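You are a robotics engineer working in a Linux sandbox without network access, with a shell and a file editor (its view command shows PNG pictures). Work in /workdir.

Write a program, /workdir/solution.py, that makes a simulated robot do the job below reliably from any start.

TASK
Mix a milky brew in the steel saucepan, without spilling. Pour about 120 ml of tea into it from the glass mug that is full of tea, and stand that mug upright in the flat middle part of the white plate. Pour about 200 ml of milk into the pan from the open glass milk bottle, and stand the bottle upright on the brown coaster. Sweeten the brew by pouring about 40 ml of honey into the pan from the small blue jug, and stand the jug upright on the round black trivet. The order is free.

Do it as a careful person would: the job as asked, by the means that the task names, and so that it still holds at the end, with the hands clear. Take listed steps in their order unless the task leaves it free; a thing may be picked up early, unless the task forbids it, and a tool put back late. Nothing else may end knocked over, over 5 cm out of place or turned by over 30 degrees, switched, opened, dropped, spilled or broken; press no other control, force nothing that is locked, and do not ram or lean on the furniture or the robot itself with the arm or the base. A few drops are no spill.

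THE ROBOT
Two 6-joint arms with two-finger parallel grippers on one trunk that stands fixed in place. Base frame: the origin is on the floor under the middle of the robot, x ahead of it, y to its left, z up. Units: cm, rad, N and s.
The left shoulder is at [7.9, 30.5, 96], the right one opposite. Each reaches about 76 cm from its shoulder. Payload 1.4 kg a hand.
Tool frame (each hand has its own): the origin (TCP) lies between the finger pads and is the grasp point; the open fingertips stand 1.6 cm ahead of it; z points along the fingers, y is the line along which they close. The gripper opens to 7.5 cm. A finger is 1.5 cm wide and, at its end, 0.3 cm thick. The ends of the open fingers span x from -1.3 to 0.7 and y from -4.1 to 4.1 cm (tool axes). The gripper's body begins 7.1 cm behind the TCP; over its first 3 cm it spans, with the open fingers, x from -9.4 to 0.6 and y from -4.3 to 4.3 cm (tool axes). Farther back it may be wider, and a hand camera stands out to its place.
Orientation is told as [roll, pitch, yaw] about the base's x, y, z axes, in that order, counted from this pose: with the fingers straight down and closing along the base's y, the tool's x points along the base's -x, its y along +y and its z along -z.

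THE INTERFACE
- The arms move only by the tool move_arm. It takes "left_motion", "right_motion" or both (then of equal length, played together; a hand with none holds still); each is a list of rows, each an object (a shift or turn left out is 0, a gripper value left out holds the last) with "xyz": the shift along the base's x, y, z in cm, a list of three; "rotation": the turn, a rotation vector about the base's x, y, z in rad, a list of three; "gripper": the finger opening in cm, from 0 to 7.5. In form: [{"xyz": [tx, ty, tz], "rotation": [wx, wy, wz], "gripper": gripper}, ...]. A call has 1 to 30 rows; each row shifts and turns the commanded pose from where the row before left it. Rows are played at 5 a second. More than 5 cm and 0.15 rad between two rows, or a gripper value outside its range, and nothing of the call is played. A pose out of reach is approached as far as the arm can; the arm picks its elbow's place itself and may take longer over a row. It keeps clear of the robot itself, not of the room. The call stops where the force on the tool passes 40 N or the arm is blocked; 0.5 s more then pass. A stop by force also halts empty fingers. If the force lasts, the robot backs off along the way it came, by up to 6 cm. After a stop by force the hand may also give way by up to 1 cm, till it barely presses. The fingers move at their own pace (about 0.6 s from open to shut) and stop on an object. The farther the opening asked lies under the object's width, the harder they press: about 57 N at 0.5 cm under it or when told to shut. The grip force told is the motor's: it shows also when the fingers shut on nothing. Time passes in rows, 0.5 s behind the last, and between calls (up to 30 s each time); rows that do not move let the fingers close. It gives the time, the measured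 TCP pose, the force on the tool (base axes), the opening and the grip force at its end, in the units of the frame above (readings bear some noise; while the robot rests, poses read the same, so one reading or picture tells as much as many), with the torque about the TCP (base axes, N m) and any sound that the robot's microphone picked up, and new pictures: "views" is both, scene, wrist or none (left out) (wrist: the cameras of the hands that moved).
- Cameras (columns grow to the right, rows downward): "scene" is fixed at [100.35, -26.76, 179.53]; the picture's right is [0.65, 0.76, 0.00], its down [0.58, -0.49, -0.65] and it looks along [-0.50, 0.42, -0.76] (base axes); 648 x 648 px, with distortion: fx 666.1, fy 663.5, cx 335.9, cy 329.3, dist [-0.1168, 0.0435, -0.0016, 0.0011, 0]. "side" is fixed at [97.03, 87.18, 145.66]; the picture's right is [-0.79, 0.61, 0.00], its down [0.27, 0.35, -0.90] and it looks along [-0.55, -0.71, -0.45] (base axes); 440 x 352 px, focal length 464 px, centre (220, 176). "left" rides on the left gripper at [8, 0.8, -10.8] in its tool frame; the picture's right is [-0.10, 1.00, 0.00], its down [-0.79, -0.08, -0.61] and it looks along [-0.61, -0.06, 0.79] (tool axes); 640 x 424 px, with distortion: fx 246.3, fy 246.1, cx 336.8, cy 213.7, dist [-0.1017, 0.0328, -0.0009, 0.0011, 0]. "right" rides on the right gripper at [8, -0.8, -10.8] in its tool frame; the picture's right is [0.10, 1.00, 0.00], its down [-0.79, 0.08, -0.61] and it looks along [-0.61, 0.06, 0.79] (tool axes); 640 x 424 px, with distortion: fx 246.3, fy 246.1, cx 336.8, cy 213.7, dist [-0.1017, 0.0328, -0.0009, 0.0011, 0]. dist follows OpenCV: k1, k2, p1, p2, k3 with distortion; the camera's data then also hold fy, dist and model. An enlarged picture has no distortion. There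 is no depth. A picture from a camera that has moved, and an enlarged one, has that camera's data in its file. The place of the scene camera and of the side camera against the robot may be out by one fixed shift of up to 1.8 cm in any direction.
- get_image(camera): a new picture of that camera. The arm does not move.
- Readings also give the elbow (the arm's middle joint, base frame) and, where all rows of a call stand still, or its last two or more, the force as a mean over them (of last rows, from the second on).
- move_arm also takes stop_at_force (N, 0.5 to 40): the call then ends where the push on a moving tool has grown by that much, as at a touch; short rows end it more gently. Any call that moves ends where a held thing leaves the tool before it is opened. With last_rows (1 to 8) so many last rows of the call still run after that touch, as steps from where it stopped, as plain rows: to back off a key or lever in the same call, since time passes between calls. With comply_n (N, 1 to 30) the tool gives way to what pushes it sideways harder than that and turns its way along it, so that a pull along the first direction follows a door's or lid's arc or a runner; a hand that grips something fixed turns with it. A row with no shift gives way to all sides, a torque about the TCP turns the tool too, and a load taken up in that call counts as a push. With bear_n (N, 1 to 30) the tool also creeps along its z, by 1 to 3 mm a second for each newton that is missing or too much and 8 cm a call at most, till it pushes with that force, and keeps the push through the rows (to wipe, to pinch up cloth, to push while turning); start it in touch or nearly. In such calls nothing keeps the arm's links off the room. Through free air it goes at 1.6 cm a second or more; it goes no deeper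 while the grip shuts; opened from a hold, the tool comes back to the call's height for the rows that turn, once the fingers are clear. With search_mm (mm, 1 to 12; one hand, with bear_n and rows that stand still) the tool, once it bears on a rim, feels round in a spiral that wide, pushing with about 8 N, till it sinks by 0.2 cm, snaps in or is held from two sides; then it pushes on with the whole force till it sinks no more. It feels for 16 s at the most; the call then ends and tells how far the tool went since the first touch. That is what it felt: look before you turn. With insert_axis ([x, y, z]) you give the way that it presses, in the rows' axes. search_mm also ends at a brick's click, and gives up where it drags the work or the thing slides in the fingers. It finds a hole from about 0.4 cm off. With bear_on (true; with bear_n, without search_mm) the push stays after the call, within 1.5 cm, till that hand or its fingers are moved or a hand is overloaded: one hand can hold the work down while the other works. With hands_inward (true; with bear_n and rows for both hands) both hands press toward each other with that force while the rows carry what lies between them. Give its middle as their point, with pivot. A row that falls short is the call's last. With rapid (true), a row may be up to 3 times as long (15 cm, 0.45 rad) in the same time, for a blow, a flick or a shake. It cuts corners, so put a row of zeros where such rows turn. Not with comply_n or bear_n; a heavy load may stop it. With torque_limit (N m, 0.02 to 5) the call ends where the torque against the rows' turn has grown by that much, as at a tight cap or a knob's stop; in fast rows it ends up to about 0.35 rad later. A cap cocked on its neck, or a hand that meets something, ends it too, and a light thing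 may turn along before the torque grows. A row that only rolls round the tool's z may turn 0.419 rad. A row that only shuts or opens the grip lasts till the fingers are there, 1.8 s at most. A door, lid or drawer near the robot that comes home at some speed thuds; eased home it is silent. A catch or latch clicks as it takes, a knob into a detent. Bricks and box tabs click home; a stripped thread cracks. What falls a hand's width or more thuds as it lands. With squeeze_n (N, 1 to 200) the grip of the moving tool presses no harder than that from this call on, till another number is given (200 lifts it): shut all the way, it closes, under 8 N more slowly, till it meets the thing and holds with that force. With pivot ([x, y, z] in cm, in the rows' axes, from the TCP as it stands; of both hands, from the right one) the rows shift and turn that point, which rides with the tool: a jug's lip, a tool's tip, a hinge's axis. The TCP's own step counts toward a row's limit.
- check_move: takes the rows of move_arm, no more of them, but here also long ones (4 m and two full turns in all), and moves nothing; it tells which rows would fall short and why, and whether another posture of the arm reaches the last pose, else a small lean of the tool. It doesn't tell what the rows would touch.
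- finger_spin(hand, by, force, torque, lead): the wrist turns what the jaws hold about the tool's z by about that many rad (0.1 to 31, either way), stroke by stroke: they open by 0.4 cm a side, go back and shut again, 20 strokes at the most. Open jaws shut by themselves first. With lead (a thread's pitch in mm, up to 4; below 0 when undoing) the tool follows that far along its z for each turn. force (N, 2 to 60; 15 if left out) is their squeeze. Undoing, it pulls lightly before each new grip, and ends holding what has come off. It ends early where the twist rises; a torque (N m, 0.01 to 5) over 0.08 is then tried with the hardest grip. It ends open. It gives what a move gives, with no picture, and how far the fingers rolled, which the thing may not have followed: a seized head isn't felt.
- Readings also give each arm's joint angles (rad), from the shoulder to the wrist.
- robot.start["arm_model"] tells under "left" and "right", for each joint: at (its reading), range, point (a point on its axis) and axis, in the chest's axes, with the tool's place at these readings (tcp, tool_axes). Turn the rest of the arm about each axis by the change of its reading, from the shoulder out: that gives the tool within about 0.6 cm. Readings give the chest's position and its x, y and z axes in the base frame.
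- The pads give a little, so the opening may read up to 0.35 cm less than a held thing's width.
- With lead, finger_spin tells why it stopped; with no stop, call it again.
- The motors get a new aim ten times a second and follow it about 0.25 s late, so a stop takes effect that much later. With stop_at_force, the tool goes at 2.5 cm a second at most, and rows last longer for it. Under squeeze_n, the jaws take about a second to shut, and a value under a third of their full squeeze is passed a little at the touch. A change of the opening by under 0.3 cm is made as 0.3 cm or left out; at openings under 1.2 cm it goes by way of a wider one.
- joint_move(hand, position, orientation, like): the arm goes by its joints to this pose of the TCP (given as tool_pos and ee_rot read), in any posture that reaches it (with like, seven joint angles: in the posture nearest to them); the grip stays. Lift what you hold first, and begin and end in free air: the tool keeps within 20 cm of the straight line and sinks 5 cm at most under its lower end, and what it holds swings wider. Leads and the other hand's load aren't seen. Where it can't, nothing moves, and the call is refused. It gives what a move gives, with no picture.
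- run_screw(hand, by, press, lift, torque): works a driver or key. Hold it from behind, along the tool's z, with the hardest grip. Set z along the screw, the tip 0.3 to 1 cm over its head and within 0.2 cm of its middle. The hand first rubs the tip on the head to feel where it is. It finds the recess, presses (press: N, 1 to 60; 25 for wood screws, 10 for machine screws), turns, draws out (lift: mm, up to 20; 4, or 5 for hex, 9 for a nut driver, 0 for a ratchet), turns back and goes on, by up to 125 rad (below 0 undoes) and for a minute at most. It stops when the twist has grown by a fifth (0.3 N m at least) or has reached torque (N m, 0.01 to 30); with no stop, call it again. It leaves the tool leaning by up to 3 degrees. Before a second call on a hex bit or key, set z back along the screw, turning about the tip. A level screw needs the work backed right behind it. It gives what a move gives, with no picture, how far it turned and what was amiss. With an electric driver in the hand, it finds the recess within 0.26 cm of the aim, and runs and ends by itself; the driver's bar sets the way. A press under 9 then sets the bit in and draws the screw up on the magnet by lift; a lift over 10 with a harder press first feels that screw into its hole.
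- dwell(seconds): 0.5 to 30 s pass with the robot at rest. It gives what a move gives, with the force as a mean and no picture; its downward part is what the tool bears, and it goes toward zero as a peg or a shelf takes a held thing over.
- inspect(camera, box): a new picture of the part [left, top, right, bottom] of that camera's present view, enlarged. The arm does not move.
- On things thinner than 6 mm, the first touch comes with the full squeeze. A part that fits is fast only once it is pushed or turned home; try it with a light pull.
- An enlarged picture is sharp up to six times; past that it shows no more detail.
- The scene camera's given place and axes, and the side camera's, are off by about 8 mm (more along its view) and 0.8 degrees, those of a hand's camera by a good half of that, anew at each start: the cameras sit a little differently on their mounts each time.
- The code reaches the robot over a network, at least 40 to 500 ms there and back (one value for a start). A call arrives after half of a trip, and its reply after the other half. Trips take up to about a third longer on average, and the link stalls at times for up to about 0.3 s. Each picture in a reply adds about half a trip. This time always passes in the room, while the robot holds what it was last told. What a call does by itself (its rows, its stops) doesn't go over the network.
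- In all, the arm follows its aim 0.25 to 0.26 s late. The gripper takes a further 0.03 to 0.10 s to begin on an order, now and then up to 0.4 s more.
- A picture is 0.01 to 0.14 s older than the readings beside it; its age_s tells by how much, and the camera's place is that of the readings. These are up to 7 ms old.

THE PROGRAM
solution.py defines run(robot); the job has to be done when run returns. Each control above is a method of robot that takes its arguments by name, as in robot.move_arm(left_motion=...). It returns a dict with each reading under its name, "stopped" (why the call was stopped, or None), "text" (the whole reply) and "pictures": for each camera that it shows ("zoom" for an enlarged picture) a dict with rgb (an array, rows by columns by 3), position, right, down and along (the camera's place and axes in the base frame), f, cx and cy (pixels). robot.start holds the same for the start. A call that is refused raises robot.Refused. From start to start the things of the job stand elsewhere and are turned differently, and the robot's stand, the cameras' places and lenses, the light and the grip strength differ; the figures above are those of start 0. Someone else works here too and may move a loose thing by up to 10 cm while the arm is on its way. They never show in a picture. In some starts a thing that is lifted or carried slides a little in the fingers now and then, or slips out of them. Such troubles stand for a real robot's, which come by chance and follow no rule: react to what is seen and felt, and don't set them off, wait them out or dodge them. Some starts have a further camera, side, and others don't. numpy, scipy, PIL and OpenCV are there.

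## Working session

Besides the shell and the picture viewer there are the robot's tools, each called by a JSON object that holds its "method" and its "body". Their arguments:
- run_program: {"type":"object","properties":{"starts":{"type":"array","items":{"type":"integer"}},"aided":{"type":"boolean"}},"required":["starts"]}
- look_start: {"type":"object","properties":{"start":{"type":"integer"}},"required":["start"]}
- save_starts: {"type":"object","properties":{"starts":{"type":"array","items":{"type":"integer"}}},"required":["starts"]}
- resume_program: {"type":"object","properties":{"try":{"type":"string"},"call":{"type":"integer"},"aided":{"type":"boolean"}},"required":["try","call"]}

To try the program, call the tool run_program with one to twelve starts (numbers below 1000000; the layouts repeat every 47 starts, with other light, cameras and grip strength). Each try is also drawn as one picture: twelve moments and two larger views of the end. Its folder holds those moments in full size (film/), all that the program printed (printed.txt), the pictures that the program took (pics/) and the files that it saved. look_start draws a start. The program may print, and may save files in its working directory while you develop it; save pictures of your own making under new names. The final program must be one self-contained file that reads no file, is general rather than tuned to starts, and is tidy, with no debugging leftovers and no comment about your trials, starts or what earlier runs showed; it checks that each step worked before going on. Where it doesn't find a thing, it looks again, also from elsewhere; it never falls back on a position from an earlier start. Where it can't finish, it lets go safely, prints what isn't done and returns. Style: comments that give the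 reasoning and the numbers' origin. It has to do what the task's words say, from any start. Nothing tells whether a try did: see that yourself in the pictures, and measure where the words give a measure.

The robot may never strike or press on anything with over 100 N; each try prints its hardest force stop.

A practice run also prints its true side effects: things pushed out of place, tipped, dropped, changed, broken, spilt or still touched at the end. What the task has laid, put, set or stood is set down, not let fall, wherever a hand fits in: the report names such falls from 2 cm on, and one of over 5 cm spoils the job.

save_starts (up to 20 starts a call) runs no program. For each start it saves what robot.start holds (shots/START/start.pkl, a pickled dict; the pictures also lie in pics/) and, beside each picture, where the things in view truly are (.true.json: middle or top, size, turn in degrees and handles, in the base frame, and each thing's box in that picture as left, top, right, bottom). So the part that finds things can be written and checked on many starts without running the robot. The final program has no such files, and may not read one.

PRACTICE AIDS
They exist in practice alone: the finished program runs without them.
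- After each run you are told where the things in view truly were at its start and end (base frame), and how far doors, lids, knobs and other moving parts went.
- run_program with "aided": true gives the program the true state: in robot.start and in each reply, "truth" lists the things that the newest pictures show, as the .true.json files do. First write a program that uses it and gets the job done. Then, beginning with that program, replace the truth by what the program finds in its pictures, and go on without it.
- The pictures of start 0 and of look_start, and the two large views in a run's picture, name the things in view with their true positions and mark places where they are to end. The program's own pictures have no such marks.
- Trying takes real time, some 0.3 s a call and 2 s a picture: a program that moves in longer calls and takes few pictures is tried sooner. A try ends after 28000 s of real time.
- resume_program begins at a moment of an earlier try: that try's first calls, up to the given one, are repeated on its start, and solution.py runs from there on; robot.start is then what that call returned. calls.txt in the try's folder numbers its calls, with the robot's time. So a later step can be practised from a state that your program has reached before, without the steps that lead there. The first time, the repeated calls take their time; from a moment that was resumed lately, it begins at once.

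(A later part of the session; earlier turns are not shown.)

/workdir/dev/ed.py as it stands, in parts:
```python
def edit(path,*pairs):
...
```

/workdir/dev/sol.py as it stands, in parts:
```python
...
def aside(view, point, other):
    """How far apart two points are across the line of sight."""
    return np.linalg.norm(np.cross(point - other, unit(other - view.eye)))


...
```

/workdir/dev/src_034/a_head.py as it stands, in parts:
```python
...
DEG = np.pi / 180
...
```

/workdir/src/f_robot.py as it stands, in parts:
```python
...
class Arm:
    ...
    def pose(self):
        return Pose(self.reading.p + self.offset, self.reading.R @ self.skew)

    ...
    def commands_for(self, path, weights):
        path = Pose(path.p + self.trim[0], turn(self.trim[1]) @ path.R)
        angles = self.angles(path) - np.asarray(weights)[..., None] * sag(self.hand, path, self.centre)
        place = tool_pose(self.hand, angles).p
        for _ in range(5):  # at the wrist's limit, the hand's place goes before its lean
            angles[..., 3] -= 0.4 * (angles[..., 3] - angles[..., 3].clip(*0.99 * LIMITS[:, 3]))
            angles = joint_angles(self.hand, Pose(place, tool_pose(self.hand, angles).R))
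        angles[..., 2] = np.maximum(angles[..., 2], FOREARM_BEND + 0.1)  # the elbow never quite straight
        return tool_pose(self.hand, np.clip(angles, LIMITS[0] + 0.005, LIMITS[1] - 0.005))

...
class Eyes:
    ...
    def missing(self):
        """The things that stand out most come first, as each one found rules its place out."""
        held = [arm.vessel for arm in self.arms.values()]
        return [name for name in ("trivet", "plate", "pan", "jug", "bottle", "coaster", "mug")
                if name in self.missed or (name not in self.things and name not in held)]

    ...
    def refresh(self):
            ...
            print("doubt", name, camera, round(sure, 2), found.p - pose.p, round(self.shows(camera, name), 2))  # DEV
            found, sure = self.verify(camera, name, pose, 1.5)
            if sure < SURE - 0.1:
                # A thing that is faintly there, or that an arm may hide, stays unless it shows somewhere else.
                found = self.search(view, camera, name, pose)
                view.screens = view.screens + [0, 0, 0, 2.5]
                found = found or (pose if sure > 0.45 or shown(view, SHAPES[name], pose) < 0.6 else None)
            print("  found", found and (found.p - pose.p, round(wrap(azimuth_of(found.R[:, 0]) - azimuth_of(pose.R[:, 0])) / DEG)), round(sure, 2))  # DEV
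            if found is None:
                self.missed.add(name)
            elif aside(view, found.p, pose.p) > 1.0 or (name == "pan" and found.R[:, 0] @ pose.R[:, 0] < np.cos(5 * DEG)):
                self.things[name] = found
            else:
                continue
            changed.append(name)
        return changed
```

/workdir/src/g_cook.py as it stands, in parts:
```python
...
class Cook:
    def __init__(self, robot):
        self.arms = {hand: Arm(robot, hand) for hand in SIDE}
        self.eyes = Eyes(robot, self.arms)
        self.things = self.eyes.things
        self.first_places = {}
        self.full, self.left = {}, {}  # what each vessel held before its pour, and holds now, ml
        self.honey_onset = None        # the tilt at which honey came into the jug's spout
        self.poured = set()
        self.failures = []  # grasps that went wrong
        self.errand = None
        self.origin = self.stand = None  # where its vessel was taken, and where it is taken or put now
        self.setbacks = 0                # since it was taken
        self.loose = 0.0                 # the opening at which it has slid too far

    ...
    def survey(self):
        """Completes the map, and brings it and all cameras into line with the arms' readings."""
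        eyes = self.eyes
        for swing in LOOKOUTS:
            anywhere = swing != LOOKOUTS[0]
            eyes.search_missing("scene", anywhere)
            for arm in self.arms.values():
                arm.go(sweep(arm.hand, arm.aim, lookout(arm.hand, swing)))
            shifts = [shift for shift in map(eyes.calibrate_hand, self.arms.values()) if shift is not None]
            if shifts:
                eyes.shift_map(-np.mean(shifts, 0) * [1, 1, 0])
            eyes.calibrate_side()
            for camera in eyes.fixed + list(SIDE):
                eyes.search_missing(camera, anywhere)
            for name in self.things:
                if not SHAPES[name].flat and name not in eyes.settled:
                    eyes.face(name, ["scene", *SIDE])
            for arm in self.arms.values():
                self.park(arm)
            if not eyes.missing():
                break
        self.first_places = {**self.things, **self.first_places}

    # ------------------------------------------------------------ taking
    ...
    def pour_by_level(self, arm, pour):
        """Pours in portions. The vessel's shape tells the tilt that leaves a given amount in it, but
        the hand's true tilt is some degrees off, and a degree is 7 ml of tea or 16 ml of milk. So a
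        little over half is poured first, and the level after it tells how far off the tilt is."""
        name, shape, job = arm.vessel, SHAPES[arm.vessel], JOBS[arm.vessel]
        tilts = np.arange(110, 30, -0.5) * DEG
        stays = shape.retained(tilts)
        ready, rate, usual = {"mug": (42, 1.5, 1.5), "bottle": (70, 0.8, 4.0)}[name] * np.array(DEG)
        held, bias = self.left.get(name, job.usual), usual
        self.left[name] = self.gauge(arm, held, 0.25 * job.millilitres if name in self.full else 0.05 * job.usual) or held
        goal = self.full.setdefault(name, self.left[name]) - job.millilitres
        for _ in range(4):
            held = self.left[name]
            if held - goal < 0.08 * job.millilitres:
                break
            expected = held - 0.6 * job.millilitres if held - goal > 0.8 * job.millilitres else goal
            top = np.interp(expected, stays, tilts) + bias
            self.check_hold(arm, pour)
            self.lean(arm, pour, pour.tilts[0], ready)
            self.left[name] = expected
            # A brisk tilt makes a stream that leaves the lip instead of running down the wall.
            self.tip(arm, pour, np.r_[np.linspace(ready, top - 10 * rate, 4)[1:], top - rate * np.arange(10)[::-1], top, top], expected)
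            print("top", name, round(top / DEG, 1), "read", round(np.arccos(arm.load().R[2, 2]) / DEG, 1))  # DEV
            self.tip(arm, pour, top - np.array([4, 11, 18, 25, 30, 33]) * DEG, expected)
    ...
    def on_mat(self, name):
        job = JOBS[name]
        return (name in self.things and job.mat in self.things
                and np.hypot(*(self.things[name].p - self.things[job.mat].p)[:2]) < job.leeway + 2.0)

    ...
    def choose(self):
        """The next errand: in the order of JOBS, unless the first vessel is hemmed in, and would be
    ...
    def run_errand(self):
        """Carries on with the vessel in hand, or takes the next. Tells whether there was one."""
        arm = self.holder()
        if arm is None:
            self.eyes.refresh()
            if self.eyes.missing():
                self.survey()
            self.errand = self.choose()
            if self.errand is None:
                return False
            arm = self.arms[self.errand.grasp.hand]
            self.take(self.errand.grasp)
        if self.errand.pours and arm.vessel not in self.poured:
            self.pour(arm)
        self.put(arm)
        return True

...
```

View /workdir/viz/m.png

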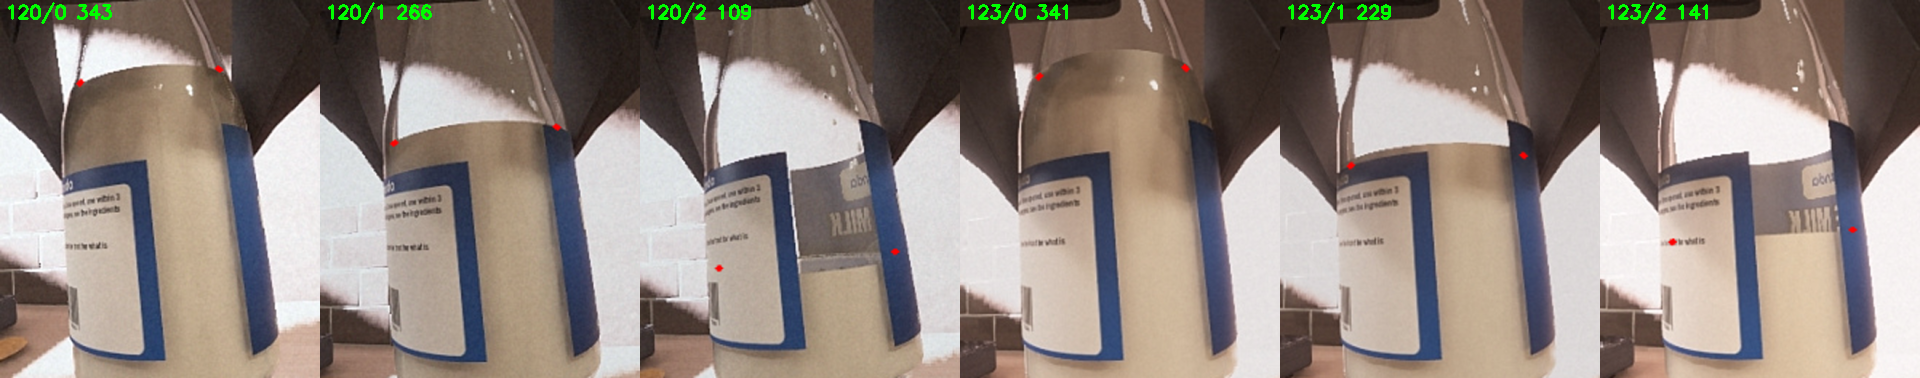

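```bash
cd /workdir; cp -r src dev/src_036; cd dev; PYTHONPATH=. python3 - <<'EOF'
from ed import edit
edit('g_cook.py',
('''        self.poured = set()
''','''        self.poured = set()
        self.sought = set()  # things that a whole survey has not found
'''),
('''        self.first_places = {**self.things, **self.first_places}
''','''        self.sought = set(eyes.missing())
        self.first_places = {**self.things, **self.first_places}
'''),
('''            if self.eyes.missing():
                self.survey()
            self.errand = self.choose()
            if self.errand is None:
                return False
''','''            # What was sought in vain is looked for again when all else is done.
            self.errand = self.choose() if self.sought.issuperset(self.eyes.missing()) else None
            if self.errand is None and self.eyes.missing():
                self.survey()
                self.errand = self.choose()
            if self.errand is None:
                return False
'''),
('''        the hand's true tilt is some degrees off, and a degree is 7 ml of tea or 16 ml of milk. So a
        little over half is poured first, and the level after it tells how far off the tilt is."""''',
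'''        the hand's true tilt is some degrees off, and a degree is 7 ml of tea or 16 ml of milk. So while
        much is lacking only 60 % of it is poured, and the level after that tells how far off the tilt is."""'''),
('"mug": (42, 1.5, 1.5)','"mug": (42, 1.5, 2.5)'),
('''        for _ in range(4):
            held = self.left[name]''','''        for _ in range(5):
            held = self.left[name]'''),
('''held - 0.6 * job.millilitres if held - goal > 0.8 * job.millilitres else goal''','''held - 0.6 * (held - goal) if held - goal > 0.55 * job.millilitres else goal'''),
('''        return (name in self.things and job.mat in self.things
''','''        return (name in self.things and job.mat in self.things and name not in self.eyes.missed
'''),
)
edit('f_robot.py',
('''            if found is None:
                self.missed.add(name)
            elif aside(view, found.p, pose.p) > 1.0 or (name == "pan" and found.R[:, 0] @ pose.R[:, 0] < np.cos(5 * DEG)):
''','''            handle_shows = name == "pan" and shares[camera] > 0.85  # half hidden, it is mistaken by up to 20 degrees
            if found is None:
                self.missed.add(name)
            elif aside(view, found.p, pose.p) > 1.0 or (handle_shows and found.R[:, 0] @ pose.R[:, 0] < np.cos(5 * DEG)):
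'''))
EOF
cd ../src; sed -n 28,108p a_head.py; cat b_arm.py; sed -n 1,204p c_shapes.py
```

```text
def turn(axis, angle=1.0):
    """Rotation matrices about `axis` by `angle` times its length (both may be arrays)."""
    vec = np.asarray(axis, float) * np.asarray(angle, float)[..., None]
    return Rotation.from_rotvec(vec.reshape(-1, 3)).as_matrix().reshape(vec.shape + (3,))


def turn_vector(R):
    return Rotation.from_matrix(R).as_rotvec()


def heading(azimuth):
    a = np.asarray(azimuth, float)
    return np.stack([np.cos(a), np.sin(a), 0 * a], -1)


def azimuth_of(v):
    return np.arctan2(v[..., 1], v[..., 0])


def wrap(angle):
    return (angle + np.pi) % (2 * np.pi) - np.pi


def grid(xs, ys, zs):
    return np.stack(np.meshgrid(xs, ys, zs, indexing="ij"), -1).reshape(-1, 3).astype(float)


def span(half, step):
    count = int(round(half / step))
    return step * np.arange(-count, count + 1)


def spline(points, count):
    """`count` evenly spaced points on a smooth curve through the given ones."""
    points = np.array(points, float)
    run = np.r_[0, np.cumsum(np.linalg.norm(np.diff(points, axis=0), axis=1))]
    return PchipInterpolator(run, points)(np.linspace(0, run[-1], count))


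class Pose(NamedTuple):
    """Position and axes of a frame; either may hold a stack of them."""
    p: np.ndarray
    R: np.ndarray

    def __matmul__(self, other):
        return Pose(self.p + (self.R @ other.p[..., None])[..., 0], self.R @ other.R)

    def inverse(self):
        back = np.swapaxes(self.R, -1, -2)
        return Pose(-(back @ self.p[..., None])[..., 0], back)

    def carry(self, points):
        """Points (n, 3) of this frame in the outer one."""
        return self.p[..., None, :] + points @ np.swapaxes(self.R, -1, -2)

    def shifted(self, by):
        return Pose(self.p + by, self.R)

    def full(self):
        """The same with both members spread to one stack shape."""
        shape = np.broadcast_shapes(self.p.shape[:-1], self.R.shape[:-2])
        return Pose(np.broadcast_to(self.p, shape + (3,)), np.broadcast_to(self.R, shape + (3, 3)))

    def at(self, index):
        p, R = self.full()
        return Pose(p[index], R[index])


def upright(position, yaw=0.0):
    return Pose(np.asarray(position, float), turn(UP, yaw))


def chain(*paths):
    """Poses and stacks of poses joined into one stack."""
    paths = [path.full() for path in paths]
    return Pose(np.vstack([path.p.reshape(-1, 3) for path in paths]),
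                np.vstack([path.R.reshape(-1, 3, 3) for path in paths]))


# ---------------------------------------------------------------- the arm's build
# Lengths and limits are those of robot.start["arm_model"] with its joints turned to zero.

SIDE = {"left": 1.0, "right": -1.0}
UPPER_ARM, FOREARM, FOREARM_BEND, WRIST_LINK = 26.4, 25.22, 0.240, 7.4
WRIST = np.array([-4.4, 0.0, -16.63])  # where the last two joint axes cross, tool frame
LIMITS = np.array([[-2.5, -1.536, 0.035, -1.536, -1.536, -2.059],
                   [2.5, 2.059, 3.054, 1.536, 1.536, 2.059]])
STIFFNESS = np.array([8000, 8000, 8000, 1000, 1000, 1000])  # N cm per rad, measured under load
OPEN = 7.5
PARKED = 75 * DEG  # an idle arm swings this far outward, where it hides nothing


def shoulder(hand):
    """The point of the first joint's axis at shoulder height."""
    return np.array([6.0, 30.0 * SIDE[hand], 96.0])


def tool_axes(azimuth, pitch):
    """Fingers toward `azimuth`, `pitch` below the level, closing level, camera underneath."""
    return turn(UP, azimuth) @ turn([0, 1, 0], np.pi / 2 + pitch)


def joint_angles(hand, tool):
    """Inverse kinematics; out of reach, the arm is stretched toward the pose."""
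    p, R = tool.full()
    wrist = p + R @ WRIST - shoulder(hand)
    swing = azimuth_of(wrist)
    M = turn(UP, -swing) @ R
    pitch = np.arctan2(M[..., 0, 2], M[..., 2, 2]) % (2 * np.pi)
    x = np.hypot(wrist[..., 0], wrist[..., 1]) - 2 - WRIST_LINK * np.sin(pitch)
    z = wrist[..., 2] - WRIST_LINK * np.cos(pitch)
    bend = np.arccos(np.clip((x * x + z * z - UPPER_ARM ** 2 - FOREARM ** 2) / (2 * UPPER_ARM * FOREARM), -1, 1))
    lift = np.arctan2(x, z) - np.arctan2(FOREARM * np.sin(bend), UPPER_ARM + FOREARM * np.cos(bend))
    elbow = bend + FOREARM_BEND
    return np.stack([swing, lift, elbow, pitch - lift - elbow, np.arcsin(np.clip(-M[..., 1, 2], -1, 1)),
                     np.arctan2(M[..., 1, 0], M[..., 1, 1])], -1)


def joint_places(hand, angles):
    """The elbow, the first joint of the wrist, and the point where its last two axes cross."""
    slants = np.cumsum(angles[..., 1:4], -1) - [0, FOREARM_BEND, 0]
    outward = heading(angles[..., :1])
    links = outward * np.sin(slants)[..., None] + UP * np.cos(slants)[..., None]
    return shoulder(hand) + 2 * outward + np.cumsum(links * [[UPPER_ARM], [FOREARM], [WRIST_LINK]], -2)


def tool_pose(hand, angles):
    """Forward kinematics."""
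    R = turn(UP, angles[..., 0]) @ turn([0, 1, 0], angles[..., 1:4].sum(-1))
    R = R @ turn([1, 0, 0], angles[..., 4]) @ turn(UP, angles[..., 5])
    return Pose(joint_places(hand, angles)[..., 2, :] - R @ WRIST, R)


def sag(hand, tool, centre):
    """By how much each joint gives under 1 N that hangs at `centre` (tool frame)."""
    tool, angles = tool.full(), joint_angles(hand, tool)
    elbow, wrist, cross = np.moveaxis(joint_places(hand, angles), -2, 0)
    across, first = heading(angles[..., 0] + np.pi / 2), shoulder(hand) + 2 * heading(angles[..., 0])
    axes = np.stack([0 * across + UP, across, across, across, np.cross(across, unit(cross - wrist)), tool.R[..., 2]], -2)
    levers = (tool.p + tool.R @ centre)[..., None, :] - np.stack([first, first, elbow, wrist, cross, cross], -2)
    return -np.cross(axes, levers)[..., 2] / STIFFNESS


def posture(hand, tool):
    """The room left to the arm's limits (cm; below zero the pose is out of reach), and the
    centres of balls that cover the arm from the wrist to the shoulder."""
    angles = joint_angles(hand, tool)
    elbow, wrist, cross = np.moveaxis(joint_places(hand, angles), -2, 0)
    missed = np.linalg.norm(tool.p + tool.R @ WRIST - cross, axis=-1)
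    stretch = np.linalg.norm(wrist - shoulder(hand) - 2 * heading(angles[..., 0]), axis=-1) + missed
    # A joint's room counts as the way that a point 22 cm from its axis could still go. With the
    # wrist under 9 cm from the first axis, that joint would have to whip round.
    room = np.minimum.reduce([22 * np.minimum(angles - LIMITS[0], LIMITS[1] - angles).min(-1),
                              1.5 * (UPPER_ARM + FOREARM - stretch),
                              np.linalg.norm((cross - shoulder(hand))[..., :2], axis=-1) - 9])
    yaw_motor = cross + 6 * np.cross(unit(cross - wrist), heading(angles[..., 0] + np.pi / 2))
    balls = [yaw_motor] + [wrist + (elbow - wrist) * t for t in np.linspace(0, 1, 6)]
    balls += [elbow + (shoulder(hand) - elbow) * t for t in (0.25, 0.5, 0.75)]
    return room, np.stack(balls, -2)


ARM_BALL = 3.8  # radius of those balls


def hand_balls(hand, opening):
    """Balls (x, y, z, radius; tool frame) that cover the hand, measured in pictures of it.
    The fingers are triangular plates that thicken from 0.3 cm at the tip to 2.3 cm."""
    balls = []
    for z, top, thick in [(1.2, -0.7, 0.4), (0, -1.8, 0.5), (-1.2, -2.7, 0.7), (-2.4, -3.5, 1.1),
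                          (-3.8, -4.9, 1.6), (-5.8, -8.5, 2.3)]:
        r = thick / 2
        for x in np.linspace(0.7 - r, top + r, int((0.7 - top) / (1 + r)) + 2):
            balls += [(x, side * (opening / 2 + r), z, r) for side in (-1, 1)]
    balls += [(x, y, -8.1, 1.0) for x in np.linspace(-0.4, -8.4, 5) for y in np.linspace(-3.3, 3.3, 5)]
    balls += [(-4.4, 0, z, 3.0) for z in (-11.5, -14.5, -17.5, -20.5)]
    balls += [(x, 0.09 * x * SIDE[hand], -11.9, 0.7) for x in (0, 1.6, 3.2, 4.8, 6.4)]  # camera stalk
    balls += [(8.65, 0.8 * SIDE[hand], -11.6, 1.5)]  # camera
    return np.array(balls)


def sweep(hand, start, end, count=12):
    """Tool poses from `start` to `end` on an arc about the shoulder. Two poses that hold a
    vessel upright differ by a turn about the vertical, so it stays upright between them."""
    t = np.linspace(0, 1, count)
    polar, axes = [], []
    for pose in (start, end):
        wrist = pose.p + pose.R @ WRIST - shoulder(hand)
        polar.append(np.array([azimuth_of(wrist), np.hypot(*wrist[:2]), wrist[2]]))
        axes.append(turn(UP, -polar[-1][0]) @ pose.R)
    swing, radius, height = (polar[0] + (polar[1] - polar[0]) * t[:, None]).T
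    R = turn(UP, swing) @ turn(turn_vector(axes[1] @ axes[0].T), t) @ axes[0]
    return Pose(shoulder(hand) + heading(swing) * radius[:, None] + UP * height[:, None] - R @ WRIST, R)


def line(start, end, count=6):
    """Tool poses on the straight line from `start` to `end`."""
    t = np.linspace(0, 1, count)
    return Pose(start.p + (end.p - start.p) * t[:, None], turn(turn_vector(end.R @ start.R.T), t) @ start.R)


def placed(balls, pose):
    """Balls (x, y, z, radius) of a frame in the outer one."""
    centres = pose.carry(balls[:, :3])
    return np.concatenate([centres, np.broadcast_to(balls[:, 3:], centres.shape[:-1] + (1,))], -1)


def arm_screens(hand, tool, opening):
    """Balls that hide what the arm hides, grown a little to close the gaps between them."""
    links = posture(hand, tool)[1]
    links = np.concatenate([links, np.full(links.shape[:-1] + (1,), ARM_BALL + 1)], -1)
    return np.concatenate([links, placed(hand_balls(hand, opening) + [0, 0, 0, 0.45], tool)], -2)


def hanging(hand, swing):
    """The arm folded behind the worktop's edge with its fingers down, swung outward by `swing`."""
    swing *= SIDE[hand]
    return Pose(shoulder(hand) + 20 * heading(swing) + 4 * UP, tool_axes(swing, 90 * DEG))


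def lookout(hand, swing=-8 * DEG):
    """High over the worktop's edge, from where the hand's camera overlooks all within reach."""
    swing *= SIDE[hand]
    return Pose(shoulder(hand) + 24 * heading(swing) + 18 * UP, tool_axes(swing, 52 * DEG))


# ---------------------------------------------------------------- the things' shapes

def circle(z, radius, count):
    return heading((np.arange(count) + 0.5) * 2 * np.pi / count) * radius + z * UP


def in_mm(length):
    return np.clip(10 * length + 0.5, 0, 399).astype(int)


class Shape:
    """A body of revolution about z, with its origin under its foot and its handle or front toward x.

    wall:   (z, radius) up the outside.
    rings:  edges that run round it, as (z, radius, roundness, part). The edge is the outline of a
            torus with that minor radius: its outer one, or its inner one if the value is negative.
            `part` tells whether "all" of it shows or only the "near" or "far" half.
    handle: (radius, z) along the handle's middle; `girth` is its half thickness and half width.
    spout:  how far the rim is drawn out opposite the handle, and over what angle.
    labels: (azimuth, half the angle it spans, bottom, top) of each paper label, and of the white field in one.
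    inside: (z, radius) up the cavity.
    patch:  (z, radius) of circles that lie in its plainly coloured part.
    colour: that part's usual colour and how much it varies, as View.colour tells it.
    """

    def __init__(self, wall, rings, patch, colour, glass=False, flat=False,
                 handle=None, girth=None, spout=None, labels=(), inside=None):
        self.wall, self.rings, self.glass, self.flat = spline(wall, 40), rings, glass, flat
        self.patch, self.colour = np.vstack([circle(z, r, 7) for z, r in patch]), np.array(colour)
        self.handle = None if handle is None else spline(handle, 20)
        self.girth, self.spout, self.labels = girth, spout, labels
        self.inside = None if inside is None else spline(inside, 60)
        self.height = max([self.wall[-1, 0]] + [z + abs(round_) for z, _, round_, _ in rings])
        self.width = self.wall[:, 1].max()
        self.centre = 0.36 * self.height * UP  # of gravity, about half full
        self.balls = self._surface_balls()
        self._to_body, self._to_handle = self._distance_tables()

    def radius(self, z):
        return np.interp(z, *self.wall.T)

    def _distance_tables(self):
        """Signed distance to the body, and distance to the handle's middle, over (radius, z) in mm."""
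        r, z = np.mgrid[:400, :400] / 10
        solid, off_handle = (r <= self.radius(z)) & (z <= self.height), np.ones(r.shape, bool)
        if self.handle is not None:
            off_handle[tuple((10 * spline(self.handle, 200)).round().astype(int).T)] = False
        return (distance_transform_edt(~solid) - distance_transform_edt(solid)) / 10, distance_transform_edt(off_handle) / 10

    def handle_gap(self, points):
        """Distance of points (in the shape's frame) from the handle."""
        if self.handle is None:
            return np.full(points.shape[:-1], np.inf)
        (thick, wide), (x, y, z) = self.girth, np.moveaxis(points, -1, 0)
        aside = np.maximum(np.abs(y) - (wide - thick), 0)
        return np.sqrt(self._to_handle[in_mm(x), in_mm(z)] ** 2 + np.minimum(x, 0) ** 2 + aside ** 2) - thick

    def body_gap(self, points):
        return self._to_body[in_mm(np.hypot(points[..., 0], points[..., 1])), in_mm(points[..., 2])]

    def _surface_balls(self):
        """Points of the surface, about 2 cm apart, in the form of hand_balls."""
        heights = np.linspace(0, self.height, int(self.height / 2) + 2)
        points = np.vstack([circle(z, self.radius(z), int(3 * self.radius(z))) for z in heights])
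        balls = np.c_[points, np.zeros(len(points))]
        if self.handle is not None:
            balls = np.vstack([balls, [(r, 0, z, self.girth[1]) for r, z in self.handle[1::2]]])
        return balls

    def outline(self, eye, body=True, details=True):
        """Points and tangents of the edges seen from `eye`, all in the shape's frame.
        The details are the edges that tell how it is turned."""
        parts = []
        if body:
            parts += ([] if self.flat else self._sides(eye)) + [self._ring(eye, *ring) for ring in self.rings]
        if details:
            parts += [self._label(eye, *label) for label in self.labels]
        if details and self.handle is not None:
            middle = np.insert(self.handle, 1, 0, axis=1)
            along = unit(np.gradient(middle, axis=0))
            across = unit(np.cross(along, middle - eye))
            half = np.hypot(self.girth[0] * np.hypot(across[:, 0], across[:, 2]), self.girth[1] * across[:, 1])
            parts += [(middle + side * half[:, None] * across, along) for side in (-1, 1)]
        points, tangents = (np.vstack(column) for column in zip(*parts))
        seen = np.ones(len(points), bool)
        if not self.flat:
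            rays = points[:, None] + unit(eye - points)[:, None] * np.arange(0.5, 20, 0.5)[:, None]
            hidden = ((self.body_gap(rays) < -0.25) & (rays[..., 2] > 0)).any(1)
            from_above = (points[:, 2] > self.height - 0.6) & (eye[2] > self.height)
            seen = ~hidden | from_above | (self.glass & (points[:, 2] > self.height - 2.5))
        self.last_groups = np.concatenate([np.full(len(a), i) for i, (a, b) in enumerate(parts)])[seen]  # DEV
        return points[seen], unit(tangents[seen])

    def _sides(self, eye):
        """The two lines along which sight grazes the wall."""
        # As many points as keep them about as far apart in the picture as those of the rings.
        length = np.ptp(self.wall[:, 0]) * np.hypot(*eye[:2]) / np.linalg.norm(eye - self.height / 2 * UP)
        z = np.linspace(*self.wall[[0, -1], 0], int(9 * length / self.width) + 2)
        r, slope = self.radius(z), (self.radius(z + 0.1) - self.radius(z - 0.1)) / 0.2
        cosine = (r + slope * (eye[2] - z)) / np.hypot(*eye[:2])
        z, r, slope, cosine = (column[np.abs(cosine) < 0.97] for column in (z, r, slope, cosine))
        parts = []
        for side in (-1, 1):
            out = heading(azimuth_of(eye) + side * np.arccos(cosine))
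            points = out * r[:, None] + z[:, None] * UP
            plain = (z < self.height - 2.3) | (out[:, 0] > -0.6) | (self.spout is None)
            parts.append((points[plain], np.cross(out - slope[:, None] * UP, points - eye)[plain]))
        return parts

    def _ring(self, eye, z, r, roundness, part):
        points = circle(z, r, int(56 * r / self.width))
        if self.spout and z > self.height / 2:
            points[:, :2] *= 1 + self.spout_bulge(azimuth_of(points))[:, None] / r
        along = np.roll(points, -1, 0) - np.roll(points, 1, 0)
        across = unit(np.cross(along, eye - points)) * np.sign(eye[2] - z)
        near = points[:, :2] @ eye[:2] > r * r
        shown = {"all": near | True, "near": near, "far": ~near}[part]
        return (points + roundness * across)[shown], along[shown]

    def _label(self, eye, middle, half, bottom, top):
        angles = middle + np.linspace(-half, half, 17)
        edge = np.vstack([grid(angles, [bottom, top], [0]), grid(angles[[0, -1]], np.linspace(bottom, top, 7), [1])])
        out = heading(edge[:, 0])
        points = out * self.radius(edge[:, 1:2]) + edge[:, 1:2] * UP
        near = (out * unit(eye - points)).sum(1) > 0.2
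        return points[near], np.where(edge[:, 2:], UP, np.cross(UP, out))[near]

    def label_borders(self, inset):
        """Points just inside the borders of the two paper labels, and their fellows just outside."""
        sides = [[], []]
        for (middle, half, bottom, top), outward in itertools.product(self.labels[:2], (0, 1)):
            # The blue line at the bottom of the back label is 0.15 cm high.
            out, low = (inset, inset) if outward else (-inset, -min(inset, 0.08))
            sides[outward] += [grid(middle + np.linspace(-1, 1, 13) * (half - 0.1), [bottom - low, top + out], [0]),
                               grid(middle + np.array([-1, 1]) * (half + out / self.width), np.linspace(bottom + 0.4, top - 0.4, 6), [0])]
        places = np.array([np.vstack(side) for side in sides])
        return heading(places[..., 0]) * self.width + places[..., 1:2] * UP

    def labelled(self, azimuths, heights, margin):
        """Whether those places of the wall lie under a label, or within `margin` cm of one."""
        covered = np.zeros(np.broadcast_shapes(np.shape(azimuths), np.shape(heights)), bool)
        for middle, half, _, top in self.labels:
            covered |= (np.abs(wrap(azimuths - middle)) < half + margin / self.width) & (heights < top + margin)
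        return covered

    def volume(self, level):
        """What the cavity holds up to that level, ml."""
        z, r = self.inside.T
        return np.interp(level, z, cumulative_trapezoid(np.pi * r ** 2, z, initial=0))

    def retained(self, tilts):
        """What stays in it at those tilts: in each slice, the part of the circle that lies below
        the highest point that the liquid has to pass on its way out."""
        (z, r), tilts = self.inside.T, np.asarray(tilts)[..., None]
        floor = z * np.cos(tilts) - r * np.sin(tilts)
        weir = np.maximum.accumulate(floor[..., ::-1], -1)[..., ::-1]
        edge = np.clip((z * np.cos(tilts) - weir) / (r * np.sin(tilts)), -1, 1)
        return np.trapezoid(r ** 2 * (np.arccos(edge) - edge * np.sqrt(1 - edge ** 2)), z)

    def lip(self, azimuth):
        """The point of the rim that way."""
        z, r = self.inside[-1]
        return heading(azimuth) * (r + self.spout_bulge(azimuth)) + z * UP

    def spout_bulge(self, azimuth):
        out, angle = self.spout or (0, 1)
        return out * np.exp(-(wrap(azimuth - np.pi) / angle) ** 2)


SHAPES = {
    "mug": Shape(
        wall=[(0.3, 3.2), (3, 3.18), (5, 3.22), (8, 3.42), (10, 3.68), (11.9, 4.0)],
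        rings=[(11.95, 3.86, 0.14, "all"), (0.3, 2.9, 0.3, "near"), (0.6, 3.05, 0.0, "near")], glass=True,
        patch=[(2, 1.8), (4, 1.8), (6, 1.8)], colour=[(-0.65, 0.07, -0.02), (0.25, 0.14, 0.05)],
        handle=[(3.9, 9.4), (5.4, 9.45), (6.0, 9.0), (5.8, 7.3), (4.95, 5.5), (3.5, 4.7)], girth=(0.4, 0.6),
        inside=[(0.6, 2.9), (3, 2.92), (5, 2.96), (8, 3.16), (10, 3.42), (12.1, 3.75)]),
    "bottle": Shape(
        wall=[(0.8, 3.6), (8, 3.6), (10.1, 3.38), (13.2, 2.62), (16.3, 1.88), (18.6, 1.85)],
        rings=[(18.6, 1.65, 0.2, "all"), (17.1, 1.9, 0.12, "near"), (0.7, 2.9, 0.7, "near")],
        labels=[(0.0, 75 * DEG, 1.22, 8.0), (np.pi, 63 * DEG, 1.53, 6.91), (np.pi, 55 * DEG, 1.68, 6.33)],
        glass=True, patch=[(9.0, 1.2), (9.7, 2.0)], colour=[(0.42, -0.15, 0.04), (0.2, 0.09, 0.04)],
        inside=[(0.6, 3.0), (1.2, 3.35), (8, 3.35), (10.1, 3.13), (13.2, 2.37), (16.3, 1.6), (18.8, 1.5)]),
    "jug": Shape(
        wall=[(0.4, 2.8), (1.5, 3.3), (3.4, 3.75), (5.5, 3.42), (7.75, 2.98), (9.7, 3.08)],
        rings=[(9.8, 2.92, 0.17, "all"), (0.4, 2.35, 0.4, "near")], spout=(0.85, 0.42),
        patch=[(1.5, 2.2), (3, 2.8), (5, 2.2)], colour=[(-0.55, -0.62, -0.08), (0.45, 0.17, 0.06)],
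        handle=[(3.3, 8.25), (4.6, 8.7), (6.2, 8.1), (7.08, 6.4), (6.5, 4.5), (5.2, 3.1), (4, 2.6)], girth=(0.43, 0.62),
        inside=[(0.5, 2.5), (1.5, 2.97), (3.4, 3.42), (5.5, 3.1), (7.75, 2.66), (10, 2.78)]),
    "pan": Shape(
        wall=[(1.0, 8.2), (2, 8.5), (4, 8.65), (8.2, 8.8)], rings=[(8.6, 9.33, 0.07, "all"), (8.3, 9.0, -0.3, "all")],
        patch=[(8, 4), (8, 7)], colour=[(-0.25, -0.16, 0.02), (0.5, 0.09, 0.04)],
        handle=[(9.3, 7.5), (13.3, 8.7), (16, 9.6), (20, 10.6), (27, 11.5)], girth=(0.85, 1.2)),
    "plate": Shape(
        wall=[(0, 6), (1.7, 10)], rings=[(1.75, 9.85, 0.15, "all")], flat=True,
        patch=[(1.2, 6), (1.5, 8.5)], colour=[(0.29, -0.08, -0.01), (0.14, 0.07, 0.04)]),
    "coaster": Shape(
        wall=[(0, 5), (0.6, 5)], rings=[(0.5, 4.9, 0.1, "far"), (0.1, 4.9, 0.1, "near")], flat=True,
        patch=[(0.6, 2.5), (0.6, 4)], colour=[(-0.06, 0.33, 0.07), (0.25, 0.09, 0.04)]),
    "trivet": Shape(
        wall=[(0, 8.5), (1.8, 8.5)], rings=[(1.4, 8.1, 0.4, "all")], flat=True,
        patch=[(1.7, 5), (1.7, 6.5), (1.7, 7.7)], colour=[(-0.42, -0.12, -0.01), (0.22, 0.08, 0.04)]),
}
```

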